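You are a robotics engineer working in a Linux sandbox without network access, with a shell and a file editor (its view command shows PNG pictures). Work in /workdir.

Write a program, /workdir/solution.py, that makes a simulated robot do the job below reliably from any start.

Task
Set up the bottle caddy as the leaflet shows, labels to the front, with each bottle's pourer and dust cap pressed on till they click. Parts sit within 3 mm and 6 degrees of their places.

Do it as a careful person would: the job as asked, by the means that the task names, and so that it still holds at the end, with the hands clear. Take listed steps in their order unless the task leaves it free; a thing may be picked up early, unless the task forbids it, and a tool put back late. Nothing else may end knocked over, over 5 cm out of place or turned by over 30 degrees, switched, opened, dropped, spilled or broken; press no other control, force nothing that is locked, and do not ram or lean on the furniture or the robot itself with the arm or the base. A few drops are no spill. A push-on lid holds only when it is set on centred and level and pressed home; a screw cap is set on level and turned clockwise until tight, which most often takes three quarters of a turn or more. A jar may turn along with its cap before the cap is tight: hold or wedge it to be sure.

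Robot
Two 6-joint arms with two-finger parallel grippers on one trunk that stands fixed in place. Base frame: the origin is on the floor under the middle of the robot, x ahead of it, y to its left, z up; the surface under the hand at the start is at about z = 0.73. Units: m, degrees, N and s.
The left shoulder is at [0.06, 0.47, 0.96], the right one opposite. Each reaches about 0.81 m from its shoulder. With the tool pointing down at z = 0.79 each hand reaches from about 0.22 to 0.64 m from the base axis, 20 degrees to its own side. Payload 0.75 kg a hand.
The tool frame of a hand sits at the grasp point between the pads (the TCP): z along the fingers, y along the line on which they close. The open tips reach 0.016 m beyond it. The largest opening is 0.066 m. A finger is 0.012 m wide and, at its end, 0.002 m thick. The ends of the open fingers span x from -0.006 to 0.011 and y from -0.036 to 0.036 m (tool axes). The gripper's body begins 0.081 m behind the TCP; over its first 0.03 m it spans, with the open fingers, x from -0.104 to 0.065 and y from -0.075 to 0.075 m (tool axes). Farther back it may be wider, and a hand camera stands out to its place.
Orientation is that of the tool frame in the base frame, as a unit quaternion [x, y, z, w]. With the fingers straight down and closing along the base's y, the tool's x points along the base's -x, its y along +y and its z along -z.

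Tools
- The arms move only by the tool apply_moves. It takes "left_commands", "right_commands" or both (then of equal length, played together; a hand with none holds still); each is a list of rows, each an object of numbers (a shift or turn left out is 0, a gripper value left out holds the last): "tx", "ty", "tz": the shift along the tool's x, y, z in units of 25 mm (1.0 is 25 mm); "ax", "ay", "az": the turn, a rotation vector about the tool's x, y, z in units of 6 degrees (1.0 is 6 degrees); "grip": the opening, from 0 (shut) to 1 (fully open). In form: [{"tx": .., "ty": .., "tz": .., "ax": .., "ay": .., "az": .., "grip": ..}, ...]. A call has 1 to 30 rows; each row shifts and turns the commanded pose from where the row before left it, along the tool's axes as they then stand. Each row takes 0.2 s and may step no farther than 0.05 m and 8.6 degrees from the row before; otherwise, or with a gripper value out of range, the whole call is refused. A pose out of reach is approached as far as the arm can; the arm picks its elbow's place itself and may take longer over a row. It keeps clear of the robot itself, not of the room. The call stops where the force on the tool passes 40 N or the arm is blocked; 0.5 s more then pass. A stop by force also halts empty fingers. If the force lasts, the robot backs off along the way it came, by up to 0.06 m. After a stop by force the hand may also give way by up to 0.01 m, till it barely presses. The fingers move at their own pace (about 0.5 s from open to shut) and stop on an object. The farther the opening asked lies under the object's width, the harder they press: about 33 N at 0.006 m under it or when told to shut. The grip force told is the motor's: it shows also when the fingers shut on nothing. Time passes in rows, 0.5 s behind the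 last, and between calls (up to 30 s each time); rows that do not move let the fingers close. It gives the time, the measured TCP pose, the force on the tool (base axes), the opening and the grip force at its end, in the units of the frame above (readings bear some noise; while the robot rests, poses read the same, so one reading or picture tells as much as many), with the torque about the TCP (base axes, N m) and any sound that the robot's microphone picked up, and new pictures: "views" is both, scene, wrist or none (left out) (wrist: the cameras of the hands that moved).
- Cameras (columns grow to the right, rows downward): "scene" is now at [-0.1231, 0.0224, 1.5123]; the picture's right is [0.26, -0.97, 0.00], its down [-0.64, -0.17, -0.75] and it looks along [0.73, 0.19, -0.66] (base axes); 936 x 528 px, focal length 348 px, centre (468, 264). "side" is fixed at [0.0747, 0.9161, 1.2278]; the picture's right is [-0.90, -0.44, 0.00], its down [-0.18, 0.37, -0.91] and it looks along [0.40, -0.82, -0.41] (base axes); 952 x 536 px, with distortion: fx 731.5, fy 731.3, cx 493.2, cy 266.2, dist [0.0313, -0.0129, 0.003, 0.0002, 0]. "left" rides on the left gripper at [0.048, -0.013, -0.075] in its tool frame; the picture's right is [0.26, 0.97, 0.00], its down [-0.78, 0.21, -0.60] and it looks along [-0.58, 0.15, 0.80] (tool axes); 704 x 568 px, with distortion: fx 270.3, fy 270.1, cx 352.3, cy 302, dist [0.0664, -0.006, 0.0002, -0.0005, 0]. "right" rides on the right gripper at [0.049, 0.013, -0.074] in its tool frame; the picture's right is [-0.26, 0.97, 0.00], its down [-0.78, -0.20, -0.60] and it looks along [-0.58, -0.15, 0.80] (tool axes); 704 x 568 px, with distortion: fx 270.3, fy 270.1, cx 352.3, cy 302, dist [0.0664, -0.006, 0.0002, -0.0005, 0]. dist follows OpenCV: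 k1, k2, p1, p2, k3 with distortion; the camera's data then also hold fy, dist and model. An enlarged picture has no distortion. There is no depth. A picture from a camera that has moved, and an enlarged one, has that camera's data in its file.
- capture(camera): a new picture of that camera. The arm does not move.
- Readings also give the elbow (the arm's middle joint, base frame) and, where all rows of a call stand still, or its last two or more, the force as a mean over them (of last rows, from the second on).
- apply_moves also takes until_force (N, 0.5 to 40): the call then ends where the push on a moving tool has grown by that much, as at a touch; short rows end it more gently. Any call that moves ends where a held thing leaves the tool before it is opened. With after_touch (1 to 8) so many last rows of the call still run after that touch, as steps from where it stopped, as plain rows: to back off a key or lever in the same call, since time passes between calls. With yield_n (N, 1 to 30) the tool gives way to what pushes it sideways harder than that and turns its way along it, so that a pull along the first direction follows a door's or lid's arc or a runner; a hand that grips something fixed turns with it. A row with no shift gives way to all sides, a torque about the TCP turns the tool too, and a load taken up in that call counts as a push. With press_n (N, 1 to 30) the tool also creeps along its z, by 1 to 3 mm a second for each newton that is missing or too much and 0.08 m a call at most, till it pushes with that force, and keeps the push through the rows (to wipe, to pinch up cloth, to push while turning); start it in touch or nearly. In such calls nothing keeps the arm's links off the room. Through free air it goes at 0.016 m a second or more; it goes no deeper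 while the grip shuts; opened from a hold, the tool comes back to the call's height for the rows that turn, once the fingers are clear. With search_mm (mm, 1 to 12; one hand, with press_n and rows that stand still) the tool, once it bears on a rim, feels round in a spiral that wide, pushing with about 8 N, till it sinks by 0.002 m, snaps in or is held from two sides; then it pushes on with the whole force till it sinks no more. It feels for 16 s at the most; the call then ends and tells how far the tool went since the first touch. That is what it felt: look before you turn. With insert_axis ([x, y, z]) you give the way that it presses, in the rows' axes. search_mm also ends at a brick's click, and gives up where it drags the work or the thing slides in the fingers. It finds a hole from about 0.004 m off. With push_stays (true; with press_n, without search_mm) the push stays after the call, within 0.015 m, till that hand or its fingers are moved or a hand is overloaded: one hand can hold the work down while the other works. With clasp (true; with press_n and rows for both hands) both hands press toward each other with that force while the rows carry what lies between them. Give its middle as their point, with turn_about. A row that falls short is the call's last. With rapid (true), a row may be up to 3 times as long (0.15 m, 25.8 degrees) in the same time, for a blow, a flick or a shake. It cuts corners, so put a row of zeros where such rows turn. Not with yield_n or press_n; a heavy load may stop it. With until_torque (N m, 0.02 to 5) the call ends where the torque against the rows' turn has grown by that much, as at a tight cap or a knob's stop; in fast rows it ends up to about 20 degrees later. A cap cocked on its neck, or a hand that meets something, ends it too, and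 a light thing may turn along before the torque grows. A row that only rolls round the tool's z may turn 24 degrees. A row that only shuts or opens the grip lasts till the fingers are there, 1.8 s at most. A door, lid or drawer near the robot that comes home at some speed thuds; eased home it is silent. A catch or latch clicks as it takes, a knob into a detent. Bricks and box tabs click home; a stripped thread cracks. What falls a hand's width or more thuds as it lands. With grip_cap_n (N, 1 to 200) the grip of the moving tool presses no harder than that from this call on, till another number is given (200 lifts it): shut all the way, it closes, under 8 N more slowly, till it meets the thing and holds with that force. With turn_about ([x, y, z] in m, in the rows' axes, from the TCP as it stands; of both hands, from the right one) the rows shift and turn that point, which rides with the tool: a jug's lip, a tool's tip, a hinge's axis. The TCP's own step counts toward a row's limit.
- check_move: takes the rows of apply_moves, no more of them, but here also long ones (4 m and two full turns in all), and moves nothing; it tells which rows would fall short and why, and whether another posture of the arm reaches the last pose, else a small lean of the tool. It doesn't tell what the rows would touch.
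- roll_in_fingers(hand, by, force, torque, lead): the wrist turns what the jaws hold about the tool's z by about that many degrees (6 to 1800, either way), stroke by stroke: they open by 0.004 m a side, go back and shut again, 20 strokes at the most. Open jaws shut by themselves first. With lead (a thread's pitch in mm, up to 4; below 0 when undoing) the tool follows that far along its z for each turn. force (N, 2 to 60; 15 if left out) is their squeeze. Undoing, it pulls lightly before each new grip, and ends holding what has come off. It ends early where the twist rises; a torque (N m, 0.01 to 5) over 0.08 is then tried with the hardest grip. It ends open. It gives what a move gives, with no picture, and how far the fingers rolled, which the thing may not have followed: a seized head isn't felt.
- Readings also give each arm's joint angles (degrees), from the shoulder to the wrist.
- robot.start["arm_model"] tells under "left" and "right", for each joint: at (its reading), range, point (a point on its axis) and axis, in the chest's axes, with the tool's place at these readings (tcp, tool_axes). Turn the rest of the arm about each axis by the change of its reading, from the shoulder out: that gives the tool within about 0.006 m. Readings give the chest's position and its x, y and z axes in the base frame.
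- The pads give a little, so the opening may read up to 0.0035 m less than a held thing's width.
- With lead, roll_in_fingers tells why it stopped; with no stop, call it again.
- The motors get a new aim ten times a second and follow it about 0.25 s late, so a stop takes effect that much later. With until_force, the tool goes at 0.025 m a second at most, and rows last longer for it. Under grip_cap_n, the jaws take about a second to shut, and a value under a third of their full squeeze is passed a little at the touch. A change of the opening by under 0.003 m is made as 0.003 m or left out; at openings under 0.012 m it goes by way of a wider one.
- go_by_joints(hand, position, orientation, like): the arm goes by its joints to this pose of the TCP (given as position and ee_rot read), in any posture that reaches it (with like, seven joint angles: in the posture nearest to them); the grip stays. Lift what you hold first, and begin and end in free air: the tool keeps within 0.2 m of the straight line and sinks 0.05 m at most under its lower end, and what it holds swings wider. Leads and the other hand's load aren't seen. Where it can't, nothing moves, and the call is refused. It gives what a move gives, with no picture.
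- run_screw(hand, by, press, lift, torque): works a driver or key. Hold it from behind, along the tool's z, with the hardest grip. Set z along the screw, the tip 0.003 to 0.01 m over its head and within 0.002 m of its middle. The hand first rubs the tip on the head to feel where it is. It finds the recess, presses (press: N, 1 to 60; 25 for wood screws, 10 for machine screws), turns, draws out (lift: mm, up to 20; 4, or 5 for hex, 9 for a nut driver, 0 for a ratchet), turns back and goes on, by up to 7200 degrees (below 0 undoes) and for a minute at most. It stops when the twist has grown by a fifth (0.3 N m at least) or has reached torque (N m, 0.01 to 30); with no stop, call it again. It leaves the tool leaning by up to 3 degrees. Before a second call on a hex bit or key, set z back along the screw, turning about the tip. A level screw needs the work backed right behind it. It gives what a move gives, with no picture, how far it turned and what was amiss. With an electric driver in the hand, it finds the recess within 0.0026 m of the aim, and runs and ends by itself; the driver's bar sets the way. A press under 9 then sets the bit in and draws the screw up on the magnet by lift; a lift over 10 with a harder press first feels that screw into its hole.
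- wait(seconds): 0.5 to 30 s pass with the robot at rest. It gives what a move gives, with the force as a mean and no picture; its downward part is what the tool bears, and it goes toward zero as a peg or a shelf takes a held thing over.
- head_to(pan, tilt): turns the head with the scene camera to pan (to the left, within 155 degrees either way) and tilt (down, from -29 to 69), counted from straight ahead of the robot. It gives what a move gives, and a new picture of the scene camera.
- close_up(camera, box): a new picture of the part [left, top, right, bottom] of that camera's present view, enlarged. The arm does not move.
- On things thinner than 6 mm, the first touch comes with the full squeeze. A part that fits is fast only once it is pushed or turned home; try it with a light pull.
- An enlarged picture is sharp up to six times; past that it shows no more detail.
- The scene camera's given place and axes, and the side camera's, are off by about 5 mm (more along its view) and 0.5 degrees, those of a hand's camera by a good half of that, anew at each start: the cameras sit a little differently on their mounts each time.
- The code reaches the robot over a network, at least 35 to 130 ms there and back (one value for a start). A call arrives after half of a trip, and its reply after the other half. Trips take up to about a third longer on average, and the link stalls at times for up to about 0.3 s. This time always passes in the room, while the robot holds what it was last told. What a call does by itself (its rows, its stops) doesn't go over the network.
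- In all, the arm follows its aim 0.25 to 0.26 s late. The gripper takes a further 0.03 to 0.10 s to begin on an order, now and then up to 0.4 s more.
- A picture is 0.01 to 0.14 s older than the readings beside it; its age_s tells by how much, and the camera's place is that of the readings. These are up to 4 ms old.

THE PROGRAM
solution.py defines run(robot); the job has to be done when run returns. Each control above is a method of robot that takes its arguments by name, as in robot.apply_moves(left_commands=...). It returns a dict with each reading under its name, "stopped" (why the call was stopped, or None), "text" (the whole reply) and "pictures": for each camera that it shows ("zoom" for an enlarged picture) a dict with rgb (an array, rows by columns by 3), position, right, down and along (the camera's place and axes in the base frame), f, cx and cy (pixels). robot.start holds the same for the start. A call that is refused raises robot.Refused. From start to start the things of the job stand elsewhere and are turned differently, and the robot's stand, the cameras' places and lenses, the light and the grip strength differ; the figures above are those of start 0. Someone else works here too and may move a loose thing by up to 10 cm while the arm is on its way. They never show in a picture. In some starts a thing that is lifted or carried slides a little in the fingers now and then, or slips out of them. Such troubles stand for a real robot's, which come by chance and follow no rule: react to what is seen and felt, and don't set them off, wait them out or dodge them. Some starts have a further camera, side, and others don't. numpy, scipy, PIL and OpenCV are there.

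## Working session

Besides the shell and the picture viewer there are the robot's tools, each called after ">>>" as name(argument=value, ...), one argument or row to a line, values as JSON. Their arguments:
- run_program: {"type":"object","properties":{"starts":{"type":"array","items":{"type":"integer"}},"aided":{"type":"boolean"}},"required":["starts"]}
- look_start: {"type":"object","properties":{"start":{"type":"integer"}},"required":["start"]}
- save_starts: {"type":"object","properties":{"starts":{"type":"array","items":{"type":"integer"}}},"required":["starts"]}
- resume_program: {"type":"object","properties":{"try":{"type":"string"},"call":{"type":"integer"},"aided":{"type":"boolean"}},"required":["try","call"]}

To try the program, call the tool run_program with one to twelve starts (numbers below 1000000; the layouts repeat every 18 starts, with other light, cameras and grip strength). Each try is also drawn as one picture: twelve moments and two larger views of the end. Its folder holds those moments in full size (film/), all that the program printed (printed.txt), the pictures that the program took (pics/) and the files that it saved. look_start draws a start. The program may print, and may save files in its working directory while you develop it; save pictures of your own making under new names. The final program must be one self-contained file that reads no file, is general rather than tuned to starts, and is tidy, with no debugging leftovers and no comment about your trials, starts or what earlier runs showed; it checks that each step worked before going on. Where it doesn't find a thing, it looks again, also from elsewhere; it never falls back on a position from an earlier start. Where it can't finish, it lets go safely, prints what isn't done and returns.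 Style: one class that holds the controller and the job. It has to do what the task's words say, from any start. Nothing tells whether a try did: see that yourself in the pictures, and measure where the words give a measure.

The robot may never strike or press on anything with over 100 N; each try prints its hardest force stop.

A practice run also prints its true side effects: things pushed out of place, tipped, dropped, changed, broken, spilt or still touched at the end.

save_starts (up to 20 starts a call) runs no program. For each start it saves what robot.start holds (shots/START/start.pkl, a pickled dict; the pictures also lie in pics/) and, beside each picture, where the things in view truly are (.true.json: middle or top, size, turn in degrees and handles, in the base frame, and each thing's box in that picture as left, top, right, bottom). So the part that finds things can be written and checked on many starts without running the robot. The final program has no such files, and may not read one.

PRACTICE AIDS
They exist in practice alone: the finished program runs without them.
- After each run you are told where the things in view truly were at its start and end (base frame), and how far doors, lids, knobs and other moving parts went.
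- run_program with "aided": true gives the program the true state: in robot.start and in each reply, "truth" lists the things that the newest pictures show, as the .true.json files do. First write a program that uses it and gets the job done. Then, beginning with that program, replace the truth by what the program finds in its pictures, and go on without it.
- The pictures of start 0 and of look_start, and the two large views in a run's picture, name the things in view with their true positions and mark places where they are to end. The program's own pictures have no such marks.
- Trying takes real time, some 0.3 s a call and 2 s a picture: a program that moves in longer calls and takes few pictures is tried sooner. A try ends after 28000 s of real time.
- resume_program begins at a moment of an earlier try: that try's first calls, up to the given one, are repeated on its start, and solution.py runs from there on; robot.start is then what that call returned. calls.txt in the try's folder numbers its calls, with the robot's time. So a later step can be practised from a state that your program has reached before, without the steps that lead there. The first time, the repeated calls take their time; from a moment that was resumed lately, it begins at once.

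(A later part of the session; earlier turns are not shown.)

View /workdir/runs/022_start169/pics/000_scene.png

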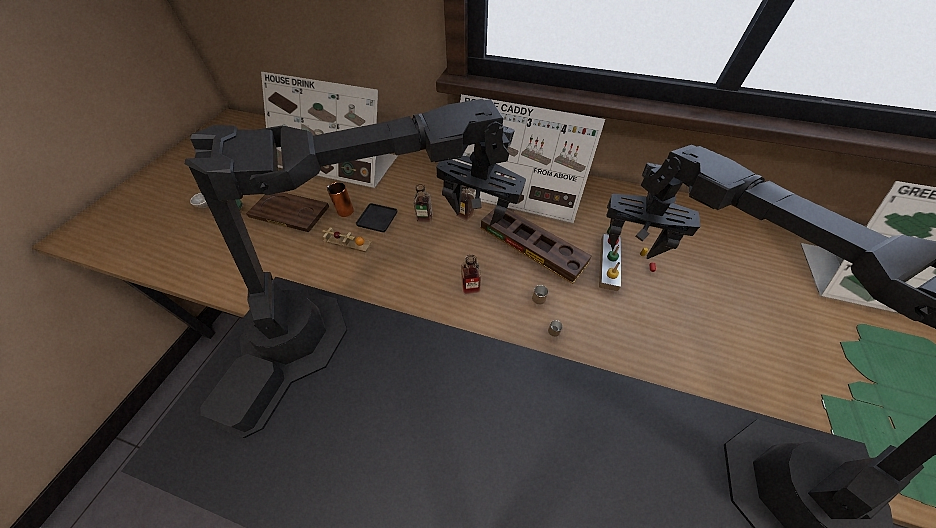

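```bash
cd /workdir && sed -n 330,520p src/h_job1.py; cat S.py; cat exp/dev.py
```

```text
        if found and colour == thing.colour:
            found = best_fit(views, thing.shape, look_alikes(thing.shape, found.pose), 2, screens)
        return Record(**vars(found), colour=colour) if found and found.merit > 1 else None

    def find(self, thing, views):
        """Searches the views for a thing: on the seat where it was left, and wherever its colours are. Gives all finds."""
        model, screens, finds = self.model(thing), self.solids(), []
        if thing.was_seated and thing.base.pose is not None:
            found = best_fit(views, thing.shape, [self.seat(thing)], 1.5, screens)
            if found:
                return [Record(**vars(found), colour=thing.colour)]
        explained = self.solids(self.holder, self.caddy) if model.kind in ("pourer", "cap") else screens
        for poses in guesses(model, colour_maps(views, explained), self.floors(thing)):
            known = any(np.linalg.norm(carry(poses[0] - other.pose, model.middle)[:2]) < 35 * MM for other in finds)
            if not known and best_fit(views, model, poses, 6, screens, least=0.75):
                finds += filter(None, [self.identify(thing, views + self.close_looks(["scene"], (model, poses[0])), poses)])
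            if any(found.colour == thing.colour and (model.kind == "bottle" or found.merit > PLAINLY_THERE) for found in finds):
                break
        return finds

    def find_fallen(self, thing, zones):
        """Searches for a part in any stance, from several sides: where something has turned up, and where it was last.

        A find far off the middle of the views only counts as a further spot to look at."""
        model, screens, parts, finds = self.model(thing), self.solids(), self.solids_of(*self.parts), []
        changes = [(view, changed(view, earlier, thing.before.solids + parts)) for view, earlier in zip(zones, thing.before.zones)]
        spots = changed_spots(model, changes, parts) + [thing.spot]
        for spot in itertools.islice(spots, 6):
            views = [self.look("scene", spot + (40 * MM + model.middle[2]) * grid((-1, 1), (-1, 1), (0, 1.5)))]
            for side in spokes(3, thing.setbacks / 2):
                views += self.look_from(spot + 30 * MM * EZ, unit(side + 1.2 * EZ), 0.23)
            pose = fallen_pose(model, spot, views, changes, self.solids_of(self.caddy, self.holder), screens)
            found = pose is not None and self.identify(thing, views, [pose])
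            if found and np.linalg.norm(under(model, pose) - spot) < 70 * MM:
                finds.append(found)
            elif found:
                spots.append(under(model, pose))
            if any(found.colour in (thing.colour, None) and found.merit > PLAINLY_THERE - 0.15 for found in finds):
                break
        return finds

    def adopt(self, thing, finds):
        """Takes the best find for the thing: one with its colour, else with that of a bottle that was only guessed,
        else a bottle whose label isn't seen."""
        order = [None, *(other.colour for other in self.things if other.unread and other.pose is not None), thing.colour]
        best = max((found for found in finds if found.colour in order),
                   key=lambda found: (order.index(found.colour), found.match), default=None)
        if best:
            self.sighted(thing, best.pose, best.colour)

    def sighted(self, thing, pose, colour):
        """Notes a thing with the colour it shows. If that is another bottle's, the two were taken for each other."""
        owner = thing if colour in (thing.colour, None) else next(other for other in self.steps[0] if other.colour == colour)
        if owner is not thing:
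            for trait in ("pose", "last_pose", "spot", "before", "fell"):
                vars(thing)[trait], vars(owner)[trait] = vars(owner)[trait], vars(thing)[trait]
            thing.unread = True
            self.note(thing, thing.pose)
        owner.unread = colour != owner.colour
        self.note(owner, pose)

    def check_label(self, thing, views):
        """Reads a bottle's label anew. Tells whether it is as it was thought to be, as far as the views show."""
        colour, labelled = read_label(views, thing.pose, self.solids(thing))
        sides = thing.pose @ frame(axes=about(EZ, HEADINGS[::6]))
        side = (sides[:, :3, 1] @ labelled[:3, 1]).argmax() if colour or thing.unread else 0
        if colour or thing.unread:
            self.sighted(thing, sides[side], colour)
        return side == 0 and colour in (thing.colour, None)

    def look_from(self, point, toward, distance):
        """Has a free hand take a picture of the point from about that direction, if one can. Gives a list of views."""
        obstacles = self.obstacles() + UNEXPLORED[:1 if self.leaflet.pose is not None else 2]
        screens = [part for part in self.solids() if distance_to([part], point) > 5 * MM]
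        options = [option for hand in SIDES if not self.arms[hand].held
                   for option in vantages(self.cameras[hand], point, toward, distance, screens, obstacles)]
        if not options:
            return []
        _, hand, q = max(options, key=lambda option: option[0])
        self.grip(hand, WIDEST)
        self.travel(hand, q, obstacles)
        view = self.look(hand)
        self.park(hand, obstacles)
        return [view]

    def lookouts(self, sought, needed):
        """Where else to look: at the sides of bottles whose labels haven't been read, and down on the whole table."""
        for thing in filter(lambda thing: thing.unread, sought):
            pose = thing.pose
            for side in (-EY, EX, -EX):
                if thing.unread and pose is not None:
                    yield carry(pose, (65 * EZ + 23 * side) * MM), pose[:3, :3] @ side, 0.19
        for point in grid((0.58, 0.36), (0.35, 0.05, -0.25), [TABLE + 0.05]):
            if any(map(self.lost, needed)):
                yield point, EZ, 0.26

    def search(self, views, needed):
        """Finds the things whose places aren't known; as long as a needed one is missing, a hand looks from elsewhere."""
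        sought, seen = list(filter(self.lost, self.things)), []
        for more in filter(None, itertools.chain([views], itertools.starmap(self.look_from, self.lookouts(sought, needed)))):
            seen = seen + more
            for thing in filter(lambda thing: thing.unread, sought):
                thing.pose = thing.last_pose = None
            for thing in filter(self.lost, sought):
                self.adopt(thing, self.find(thing, seen))

    def gone(self, thing, views):
        """Whether the views show that a thing isn't where it was; with the caddy, a small shift counts."""
        shape = self.plain_bottle if thing.unread else thing.shape
        found = fit(views, shape, thing.pose, resting_doubt(shape, thing.pose, 1.5), self.solids(thing))
        if not found or found.sight < 0.5:
            return False
        shift = np.linalg.norm(carry(found.pose - thing.pose, shape.corners), axis=1).max()
        return found.merit < STILL_THERE or thing is self.caddy and shift > 2.7 * MM

    def survey(self, due):
        """Checks with the scene camera that all things still are where they were, and searches for those that aren't:
        thoroughly for the one that is due, and for those that have gone missing only now."""
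        for hand in SIDES:
            self.park(hand, self.obstacles())
        zones = [self.look("scene", zone) for zone in SURVEY_ZONES]
        for thing in self.things:
            if thing.pose is not None and self.gone(thing, zones):
                self.note(thing, None)
            if thing.pose is not None and thing.unread:
                self.check_label(thing, zones + self.close_looks(["scene"], (thing.shape, thing.pose)))
        needed = [thing for thing in filter(self.lost, self.things) if thing is due or thing is self.caddy or not thing.missed]
        if any(thing.fell for thing in needed):
            for thing in filter(lambda thing: thing.before and self.lost(thing), needed):
                thing.fell = True
                self.adopt(thing, self.find_fallen(thing, zones))
        views, self.clues = zones + self.clues, []
        self.search(views, needed)
        now = Record(zones=zones, solids=self.solids_of(*self.parts))
        for thing in self.things:
            thing.missed = self.lost(thing)
        for thing in self.parts:
            thing.fell |= thing.missed
            thing.before = thing.before if thing.fell else now

    def confirm(self, hand, thing, views, shift_mm):
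        """Measures anew where a thing is that the hand has come up to, unless the hand hides it."""
        shape, screens = self.plain_bottle if thing.unread else thing.shape, self.solids(thing)
        if all(edges.share < 0.15 for edges in outlines(views, shape, thing.pose, screens)):
            return
        poses = look_alikes(thing.shape, thing.pose) if thing.base else [thing.pose]
        found = best_fit(views, shape, poses, shift_mm, screens, least=STILL_THERE, sight=0.1)
        aside = best_fit(views, shape, poses, 9, screens)
        if aside and (not found or aside.match > found.match + 0.1):
            found = aside
        self.note(thing, found and found.pose)
        if not found:
            self.clues, thing.fell = [self.look(hand)], thing.fell or bool(thing.base) and thing.setbacks >= 2
            raise Setback(f"the {thing.name} isn't where it was")
        if shape.kind == "bottle" and not self.check_label(thing, views):
            raise Setback(f"the label of the {thing.name} isn't as it was thought to be")

    # ------------------------------------------------------------ handling parts

    def holding(self, thing):
        """The hand that holds the thing, if one does."""
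        return next((hand for hand, arm in self.arms.items() if arm.held and arm.held.thing is thing), None)

    def lost(self, thing):
        return thing.pose is None and not self.holding(thing)

    def check_grip(self, hand):
        arm = self.arms[hand]
        if arm.held and self.gap(hand) < arm.held.grasp.width - 6 * MM:
            thing, arm.held, arm.load = arm.held.thing, None, 0.0
            thing.fell, thing.spot = True, np.r_[self.tool(hand)[:2, 3], TABLE]
            raise Setback(f"the {thing.name} isn't in the fingers")

    def check_hold(self, hand, views):
        """Measures how the part sits in the fingers: as it was taken or last seen, or slid along and turned about the pads."""
        self.check_grip(hand)
        held, tool = self.arms[hand].held, self.tool(hand)
        fits = []
        for pose, (shift, pitch, roll, odds) in itertools.product(np.unique([tool @ held.taken, tool @ held.pose], axis=0), HOLDS):
            to_origin = lever(pose[:3, 3] - carry(tool, held.grasp.pads))
            doubt = spread((shift, 0.4, shift), (0.4, pitch, 0.4), tool[:3, :3]) + spread(0, (0, 0, roll), pose[:3, :3])
            found = fit(views, held.shape, pose, to_origin @ doubt @ to_origin.T, self.solids(held.thing))
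            if found and abs(carry(inverse(tool) @ found.pose, held.grasp.point)[1]) < 2.5 * MM:
                plainly_turned = ramp(np.linalg.norm(difference(found.pose, pose)[3:]), 10 * DEG, 14 * DEG)
                fits.append((found.match + odds * (1 - 0.6 * plainly_turned), found.pose))
        if fits:
            held.pose = inverse(tool) @ max(fits, key=lambda entry: entry[0])[1]

    def pick(self, thing, goals, skip):
        """Takes a part with a grip that leads on to one of the goals. Returns where to bring it next."""
        shape, legs = thing.shape, list(transfers(thing.shape, thing.pose, goals, self.obstacles(thing)))
import glob
from u import *
for _f in sorted(glob.glob('/workdir/src/*.py')): exec(compile(open(_f).read(),_f,'exec'))
def loadlog(run):
    L=pickle.load(open(run+'/log.pkl','rb'))
    V=[]
    for e in L:
        if e['pic'] is None: continue
        v=make_view(e['pic'],'scene' if e['tag'].startswith('scene') else e['h'],e['r']); v.tag=e['tag']; v.r=e['r']; V.append(v)
    return V
def showerr(e):
    for h in SIDES: print(' ',h,'z',np.round(e[h][ZEROS]/DEG,2),'shift',np.round(e[h][SHIFT]/MM,1),'mount',np.round(e[h][MOUNT][:3]/MM,1),np.round(e[h][MOUNT][3:]/DEG,2))
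    print('  scene',np.round(e['scene'][:3]/MM,1),np.round(e['scene'][3:]/DEG,2))
U6=np.r_[[MM]*3,[DEG]*3]
def calibrated(run):
    V=loadlog(run); e,P=pickle.load(open(run+'/err.pkl','rb'))
    for v in V: v.pose=camera_pose(v,e[v.camera])
    return V,e,P
def rectify(v,pose,o,a,b,ra,rb,s=3,grid=20,lines=True):
    A,B=np.meshgrid(np.arange(ra[0],ra[1],1/s),np.arange(rb[0],rb[1],1/s*np.sign(rb[1]-rb[0])))
    P=carry(pose,(np.array(o)+A[...,None]*np.array(a)+B[...,None]*np.array(b))*MM)
    im=cv2.remap(bgr(v.rgb),project(v,P).astype(np.float32),None,cv2.INTER_CUBIC); im=(255*(im/255)**.65).astype(np.uint8); ov=im.copy()
    for x in range(-400,400,grid):
        X=int((x-ra[0])*s); Y=int((x-rb[0])*s*np.sign(rb[1]-rb[0]))
        cv2.line(ov,(X,0),(X,9999 if lines else 8),(0,255,0)); cv2.line(ov,(0,Y),(9999 if lines else 8,Y),(0,255,0))
        for i in(im,ov): cv2.putText(i,str(x),(X+1,12),0,.35,(255,255,0)); cv2.putText(i,str(x),(1,Y-1),0,.35,(255,255,0))
    return cv2.addWeighted(im,.7,ov,.3,0)
import tr
def tpose(t):
    return frame([*t['centre'][:2],t['foot_top_z'][0]],about(EZ,t['yaw']*DEG))
def draw(v,shape,pose,screens=(),im=None,col=(0,255,0)):
    im=bgr(v.rgb) if im is None else im
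    for p in outline(v,shape,pose,screens).pixels: cv2.circle(im,(int(p[0]*16),int(p[1]*16)),9,col,-1,cv2.LINE_AA,4)
    return im
def gauged(s):
    V,e,P=calibrated(f'runs/007_start{s}'); T=tr.truth(s); G=tpose(T['bottle caddy'])@inverse(pickle.load(open(f'runs/007_start{s}/caddy.pkl','rb')))
    for v in V: v.pose=G@v.pose
    return V,T,carry(G,P)
def sideview(v,p,r,z,s,grid,lines=True):
    d=unit((v.pose[:3,3]-p)*[1,1,0]); return rectify(v,frame(p),[0,0,0],np.cross(EZ,d),EZ,(-r,r),z,s,grid,lines)
RUNS={int(p.split('start')[1])%18:p for p in sorted(glob.glob('/workdir/runs/00[89]_start*'))}
def load(l,cal=True):
    D=pickle.load(open(RUNS[l]+'/data.pkl','rb')); V=[Record(**d) for d in D['V']]
    for v in V: v.rgb=cv2.imdecode(v.rgb,1)
    if cal:
        e,P,n=pickle.load(open(RUNS[l]+'/err.pkl','rb'))
        j=Record(errors=e,cameras={c:Record(white=np.full(3,170.)) for c in e})
        for v in V: CaddyJob.aimed(j,v)
        return V,D['T'],e,P,D['log']
    return V,D['T']
def draw(v,shape,pose,screens=[],im=None,col=(0,255,0),k=1):
    im=cv2.resize(bgr(v.rgb),None,fx=k,fy=k,interpolation=cv2.INTER_CUBIC) if im is None else im
    o=outline(v,shape,pose,screens)
    for p in ((o.pixels+.5)*k-.5 if o else []): cv2.circle(im,(int(p[0]*16),int(p[1]*16)),9,col,-1,cv2.LINE_AA,4)
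    return im
def crop(v,shape,pose,screens=[],size=240,grow=1.35,dots=True):
    p=project(v,carry(pose,shape.corners)); c=(p.min(0)+p.max(0))/2; k=size/(np.ptp(p,axis=0).max()*grow)
    im=cv2.warpAffine(bgr(v.rgb),np.c_[np.eye(2)*k,size/2-k*c],(size,size),flags=cv2.INTER_CUBIC); im=(255*(im/255)**.7).astype(np.uint8)
    o=outline(v,shape,pose,screens)
    for p in ((o.pixels-c)*k+size/2 if o and dots else []): cv2.circle(im,(int(p[0]*16),int(p[1]*16)),7,(255,255,0),-1,cv2.LINE_AA,4)
    return im
NAMES={'caddy':'bottle caddy','holder':'pourer holder','leaflet':'leaflet','green bottle':'square vermouth bottle','red bottle':'square red bitter bottle','yellow bottle':'square pimento dram bottle','large measure':'large thimble measure','small measure':'small thimble measure',**{c+' pourer':c+' pourer' for c in('green','red','yellow')},**{c+' cap':c+' dust cap' for c in('green','red','yellow')}}
COL=dict(green=GREEN,red=RED,yellow=YELLOW)
SH={'caddy':caddy_shape(),'holder':holder_shape(),'leaflet':leaflet_shape(),'large measure':measure_shape(17.5,40),'small measure':measure_shape(14.5,31)}
for c,k in COL.items(): SH.update({c+' bottle':bottle_shape(k),c+' pourer':pourer_shape(k),c+' cap':cap_shape(k)})
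def truepose(T,n):
    t=T[NAMES[n]]
    if n=='leaflet': return tpose(t)@frame([0,-.1,0])
    if t['tilt']>45: return frame(t['centre'],about(EZ,t['yaw']*DEG)@about(EY,t['tilt']*DEG))@frame(-SH[n].middle)
    return tpose(t)
def balance(V):
    pts=grid(np.linspace(.25,.6,15),np.linspace(-.35,.35,29),[TABLE])
    for c in('scene','left','right'):
        vs=[v for v in V if v.camera==c]
        w=np.median(np.vstack([sample(v.rgb,project(v,pts)[None])[0][in_sight(v,pts,[])] for v in vs]),axis=0)/WOOD
        for v in vs: v.white=w
def G(l):
    V,T,e,P,log=load(l); balance(V); g=pickle.load(open(RUNS[l]+'/gauge.pkl','rb'))
    for v in V: v.pose=g@v.pose; v.screens=placed(v.screens,g)
    return V,{n:truepose(T,n) for n in NAMES if NAMES[n] in T},carry(g,P)
def others(TP,n): return [s for k in TP if k!=n for s in placed(SH[k].solids,TP[k])]
def data(run):
    D=pickle.load(open(glob.glob(f'/workdir/runs/{run}*')[0]+'/data.pkl','rb')); D['V']=[Record(**d) for d in D['V']]
    for v in D['V']:
        v.rgb=cv2.imdecode(v.rgb,1); CaddyJob.aimed(Record(errors=D['errors'],cameras={v.camera:v}),v)
    return Record(**D)
class R_:
    def __init__(s,run):
        s.__dict__.update(pickle.load(open(glob.glob(f'/workdir/runs/{run}')[0]+'/data.pkl','rb'))); s.c={}
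    def view(s,i):
        if i not in s.c:
            v=Record(**s.V[i]); v.rgb=cv2.imdecode(v.rgb,1); s.c[i]=CaddyJob.aimed(Record(errors=s.errors,cameras={c:Record(**d) for c,d in s.cameras.items()}),v)
        return s.c[i]
    def fit(s,k):
        f=Record(**s.fits[k]); f.V=[s.view(i) for i in f.views]; f.shape=SH.get(f.name) or bottle_shape(); f.screens=others(f.things,f.name); f.r=f.r and Record(**f.r); return f
    def show(s,*ks,size=380,cols=4,most=2,grow=1.3,dots=True):
        ims=[]
        for k in ks:
            f=s.fit(k); p=f.r.pose if f.r else f.expected
            ims+=[crop(v,f.shape,p,f.screens,size,grow,dots) for v in (f.V if len(f.V)<=most else [e.view for e in outlines(f.V,f.shape,p,f.screens,most)])]
        mont(ims,cols,1,'v/a.png')
def case(R,k):
    f=Record(**R.finds[k]); fixed=('caddy','holder','leaflet'); f.V=[R.view(i) for i in f.views]; f.model=bottle_shape() if 'bottle' in f.name else SH[f.name]
    parts=[Record(**x) for x in f.old]+[s for n,p in f.things.items() if n not in fixed for s in placed(SH[n].solids,p)]
    f.changes=[(R.view(a),changed(R.view(a),R.view(b),parts)) for a,b in zip(f.zones,f.before)]; f.screens=others(f.things,f.name); f.c=np.array(f.truth['centre'])
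    f.supports=[s for n in fixed[:2] for s in placed(SH[n].solids,f.things[n])]; return f
def around(v,c,r,size=300):
    p=project(v,c+r*grid((-1,1),(-1,1),(-.5,.5))); m=project(v,c[None])[0]; k=size/np.ptp(p,axis=0).max()
    return (255*(cv2.warpAffine(bgr(v.rgb),np.c_[np.eye(2)*k,size/2-k*m],(size,size),flags=cv2.INTER_CUBIC)/255)**.7).astype(np.uint8)

import pickle,time,re,traceback,sys
np.set_printoptions(suppress=True,linewidth=200,precision=1,sign=' ')
U6=np.r_[[MM]*3,[DEG]*3]
NAMES={'caddy':'bottle caddy','holder':'pourer holder','leaflet':'leaflet','green bottle':'square vermouth bottle','red bottle':'square red bitter bottle','yellow bottle':'square pimento dram bottle','large measure':'large thimble measure','small measure':'small thimble measure',**{c+' pourer':c+' pourer' for c in('green','red','yellow')},**{c+' cap':c+' dust cap' for c in('green','red','yellow')}}
def pack(v):
    d=dict(vars(v)); d['screens']=[]; d['rgb']=cv2.imencode('.jpg',v.rgb,[cv2.IMWRITE_JPEG_QUALITY,95,cv2.IMWRITE_JPEG_SAMPLING_FACTOR,cv2.IMWRITE_JPEG_SAMPLING_FACTOR_444])[1]; return d
D=Record(V=[],log=[],fits=[],lines=[],depth=0,T={},n=0,t=0,states=[],finds=[],job=None,t0=time.time(),cap=3600)
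def f1(v): return '['+' '.join('%.1f'%x for x in np.ravel(v))+']'
def say(*a): D.lines.append(f'{D.n:4d} {D.t:5.0f} '+' '*D.depth+' '.join(f1(x) if isinstance(x,np.ndarray) else '%.2f'%x if isinstance(x,(float,np.floating)) else str(x) for x in a))
class Spy:
    def __init__(s,r): s.r=r; s.start=r.start; s.Refused=r.Refused
    def __getattr__(s,k):
        def f(**a):
            assert time.time()-D.t0<D.cap,'TIME CAP'
            o=getattr(s.r,k)(**a); D.n+=1; D.t=o.get('time_s',D.t)
            for t in o.get('truth') or []: D.T[t['name']]=dict(t,call=D.n)
            D.log.append((D.n,k,{x:y for x,y in o.items() if x not in('pictures','truth')}))
            for x in('heard','stopped'):
                if o.get(x): say('>>',x,o[x])
            return o
        return f
_fit=fit
def fit(views,shape,expected,doubt,screens):
    r=_fit(views,shape,expected,doubt,screens); j=D.job
    n=next((t.name for t in j.things if t.shape is shape),'plain bottle'); f=sys._getframe(1)
    while f.f_code.co_name not in('confirm','check_hold','survey','find','level','inspect','find_fallen','fallen_pose'): f=f.f_back
    why=f.f_code.co_name; why=f.f_back.f_back.f_code.co_name if why=='confirm' else why
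    if why=='fallen_pose': return r
    D.fits.append(dict(call=D.n,name=n,why=why,views=[v.id for v in views],expected=expected,doubt=doubt,r=r and vars(r),things={**{t.name:t.pose for t in j.things if t.pose is not None},**{a.held.thing.name:j.tool(h)@a.held.pose for h,a in j.arms.items() if a.held}},truth=D.T.get(NAMES.get(n))))
    if why not in('survey','find','level','find_fallen') or (why in('survey','glance') and r and r.merit<1):
        t=D.T.get(NAMES.get(n)); tx=['true-fit',(np.array(t['centre'])-carry(r.pose,shape.middle))/MM,'yaw %.0f tilt %.0f'%(wrap(t['yaw']*DEG-np.arctan2(r.pose[1,0],r.pose[0,0]))/DEG*(shape.turns>0),t['tilt'])] if t and r and D.n-t['call']<3 else []
        say('fit#%d'%(len(D.fits)-1),why,n,*([difference(r.pose,expected)/U6,'m',r.match,'t',r.tint,'s',r.sight] if r else ['none']),*tx)
    return r
_scorer=scorer
def scorer(shape,spot,views,changes,screens):
    t=sys._getframe(2).f_locals['thing']; say('fallen?',t.name,'case',len(D.finds),spot/MM,len(views),'views')
    D.finds.append(dict(call=D.n,name=t.name,spot=spot,views=[v.id for v in views],zones=[v.id for v,_ in changes],before=[v.id for v in t.before.zones],old=[vars(x) for x in t.before.solids],truth=D.T.get(NAMES[t.name]),things={x.name:x.pose for x in D.job.things if x.pose is not None}))
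    return _scorer(shape,spot,views,changes,screens)
def traced(name,quiet=False):
    inner=getattr(CaddyJob,name)
    def f(s,*a,**k):
        if not quiet: say(name,*[x if isinstance(x,str) else x.name for x in a if isinstance(x,str) or hasattr(x,'name')])
        D.depth+=not quiet
        try: return inner(s,*a,**k)
        except Setback as e:
            if not hasattr(e,'said'): e.said=1; say('!! SETBACK',e)
            raise
        finally: D.depth-=not quiet
    setattr(CaddyJob,name,f)
for _n in('pick','insert','set_down','press_home','put_aside','back_off','enter','press'): traced(_n)
for _n in('confirm','advance','survey','calibrate'): traced(_n,True)
class J(CaddyJob):
    def look(s,*a):
        v=super().look(*a); v.id=len(D.V); v.call=D.n; D.V.append(pack(v)); return v
    def adopt(s,t,finds):
        super().adopt(t,finds); u=D.T.get(NAMES[t.name]); p=t.pose; r=next((f for f in finds if f.pose is p),None)
        say('find',t.name,f'#..{len(D.fits)}',len(finds),*(['NONE'] if p is None else [p[:3,3]/MM,'tilt %.0f'%(np.arccos(min(1,p[2,2]))/DEG),'m',r and r.match,'t',r and r.tint,'unread'*t.unread]),*(['TRUE',np.array(u['centre'])/MM-(0 if p is None else carry(p,t.shape.middle)/MM),'tilt %.0f'%u['tilt'],'age',D.n-u['call']] if u else []))
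    def settle(s,h,pose,point,*a,**k):
        n=D.n; r=super().settle(h,pose,point,*a,**k); k.get('tries') or say('settle',D.n-n,(carry(s.tool(h),point)-carry(pose,point))/MM,difference(s.tool(h),pose)[3:]/DEG,'tilt %.0f'%(np.arctan2(-pose[2,0],-pose[2,2])/DEG),'q3 %.0f'%(s.joints(h)[2]/DEG)); return r
    def drive(s,h,*a,**k):
        super().drive(h,*a,**k); f=sys._getframe(1)
        while f.f_code.co_name in('follow','slide') or f.f_code.co_name=='settle' and f.f_locals.get('tries',1)==1: f=f.f_back
        w=f.f_code.co_name; arm=s.arms[h]
        if w=='press': say('at',(carry(s.tool(h),f.f_locals['point'])-f.f_locals['start'])/MM,'push',f.f_locals.get('force'),'F',np.array(s.reply[h+'_force']),'gap',s.gap(h)/MM)
        if w in('enter','land','wiggle'): say(w,((s.tool(h)@arm.held.pose)[:3,3]-f.f_locals['pose'][:3,3])/MM,'F',np.array(s.reply[h+'_force']),'gap',s.gap(h)/MM)
    def grip(s,h,g):
        super().grip(h,g)
        if g==0:
            say('shut',s.gap(h)/MM,s.reply[h+'_grasp_force'])
    def survey(s,*a):
        D.states.append(dict(call=D.n,things={t.name:{k:v for k,v in vars(t).items() if k not in('shape','base')} for t in s.things},span=list(s.span),arms={h:{k:(v.copy() if hasattr(v,'copy') else v) for k,v in vars(a).items() if k!='held'} for h,a in s.arms.items()}))
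        return super().survey(*a)
def run(robot):
    t0=time.time(); j=D.job=J(Spy(robot))
    try: j.run()
    except Exception: say(traceback.format_exc()); print(traceback.format_exc()[-120:])
    print('calls',D.n,'sim',D.t,'real',round(time.time()-t0),'cpu',round(time.process_time()))
    open('log.txt','w').write('\n'.join(D.lines)+'\n')
    pickle.dump(dict(V=D.V,log=D.log,fits=D.fits,states=D.states,finds=D.finds,errors=j.errors,cameras={c:pack(v) for c,v in j.cameras.items()}),open('data.pkl','wb'))
```

```bash
cd /workdir && sed -n 1,30p runs/022_start169/log.txt | cut -c1-220; ls exp
```

```text
  85   200 find leaflet #..11 1 [668.2 133.8 731.2] tilt 0 m 0.55 t 0.80  TRUE [7.4 8.3 0.6] tilt 0 age 32
  86   200 find caddy #..17 1 [543.3 30.8 729.8] tilt 0 m 0.68 t 0.94  TRUE [2.7 6.2 0.2] tilt 0 age 0
  87   200 find holder #..20 1 [537.3 -190.8 729.9] tilt 0 m 0.69 t 0.89  TRUE [4.7 6.8 0.1] tilt 0 age 4
  90   200 find green bottle #..39 3 [551.4 374.9 729.6] tilt 0 m 0.61 t 0.69  TRUE [1.6 6.1 0.4] tilt 0 age 0
  94   200 find red bottle #..72 1 NONE TRUE [347.0 167.0 794.0] tilt 0 age 0
  96   200 find yellow bottle #..85 2 [599.5 257.1 729.8] tilt 0 m 0.65 t 0.73  TRUE [2.5 5.9 0.2] tilt 0 age 0
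  97   200 find green pourer #..88 1 [538.0 -190.6 738.2] tilt 0 m 0.68 t 0.89  TRUE [4.0 6.6 -0.2] tilt 0 age 0
  98   200 find red pourer #..91 1 [597.2 -188.5 737.8] tilt 0 m 0.68 t 0.93  TRUE [4.8 7.5 0.2] tilt 0 age 0
  99   200 find yellow pourer #..94 1 [477.9 -192.3 738.0] tilt 0 m 0.55 t 0.90  TRUE [4.1 6.3 -0.0] tilt 0 age 0
 100   200 find large measure #..100 1 [364.1 -19.7 731.5] tilt 0 m 0.64 t 0.99  TRUE [3.9 5.7 -1.5] tilt 0 age 0
 101   200 find small measure #..106 1 [282.2 -70.9 732.4] tilt 0 m 0.60 t 0.99  TRUE [4.8 4.9 -2.9] tilt 0 age 0
 102   200 find green cap #..127 1 [660.4 -184.6 729.1] tilt 0 m 0.63 t 0.99  TRUE [3.6 7.6 0.9] tilt 0 age 0
 103   200 find red cap #..149 1 [564.6 -304.8 738.4] tilt 90 m 0.74 t 0.99  TRUE [5.3 7.5 -1.4] tilt 90 age 0
 104   200 find yellow cap #..170 1 [601.0 -281.6 730.8] tilt 0 m 0.71 t 0.99  TRUE [4.0 7.6 -0.8] tilt 0 age 0
 113   304 find red bottle #..214 0 NONE TRUE [347.0 167.0 794.0] tilt 0 age 0
 124   344 find red bottle #..258 0 NONE TRUE [347.0 167.0 794.0] tilt 0 age 0
 133   372 find red bottle #..302 0 NONE TRUE [347.0 167.0 794.0] tilt 0 age 0
 141   398 find red bottle #..342 0 NONE TRUE [347.0 167.0 794.0] tilt 0 age 0
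 151   435 find red bottle #..382 0 NONE TRUE [347.0 167.0 794.0] tilt 0 age 0
 161   467 find red bottle #..422 0 NONE TRUE [347.0 167.0 794.0] tilt 0 age 0
 166   467 find red bottle #..448 1 [345.4 160.8 729.8] tilt 0 m 0.54 t 0.84  TRUE [1.6 6.2 0.2] tilt 0 age 0
 166   467 pick yellow bottle
 170   493  fit#448 pick yellow bottle [-0.3 -0.4 0.1 0.0 0.0 -1.2] m 0.56 t 0.72 s 0.92 true-fit [2.8 6.3 0.2] yaw -0 tilt 0
 170   493  fit#449 pick yellow bottle [-0.3 -0.4 0.1 0.0 0.0 -1.3] m 0.55 t 0.72 s 0.92 true-fit [2.8 6.3 0.2] yaw -0 tilt 0
 171   496  settle 1 [-0.2 -0.6 1.0] [-0.1 -0.2 0.1] tilt 36 q3 86
 177   502  settle 6 [0.1 0.1 -0.5] [0.2 -0.5 -0.1] tilt 36 q3 87
 178   503  shut 26.80 27.90
 179   506 insert left
 183   514  fit#450 check_hold yellow bottle [-1.3 -0.4 -0.1 -0.3 0.4 -0.3] m 0.53 t 0.42 s 1.00 true-fit [4.1 5.5 -2.1] yaw 1 tilt 0
 183   514  fit#451 check_hold yellow bottle [-1.2 -0.6 -0.2 -0.5 0.3 -0.3] m 0.59 t 0.42 s 1.00 true-fit [4.2 5.3 -2.1] yaw 1 tilt 0
b1.py
b2.py
b3.py
b4.py
c1.py
c2.py
c3.py
c4.py
c5.py
d1.py
d2.py
d3.py
d4.py
d5.py
dev.py
drop.py
e1.py
e2.py
e3.py
e4.py
e5.py
e6.py
e7.py
e8.py
f1.py
f1s.py
f2.py
fb.py
fg.py
fit0.py
h1.py
h2.py
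i1.py
i2.py
i3.py
i4.py
k1.py
k2.py
k3.py
k4.py
k5.py
k6.py
k7.py
l1.py
lf.py
lib0.py
mc.py
mc2.py
mock.py
mv.py
p1.py
p2.py
p3.py
s1.py
s2.py
s3.py
s4.py
sfm.py
sl.py
st.py
st2.py
t1.py
t2.py
t3.py
t4.py
t5.py
t6.py
t7.py
```

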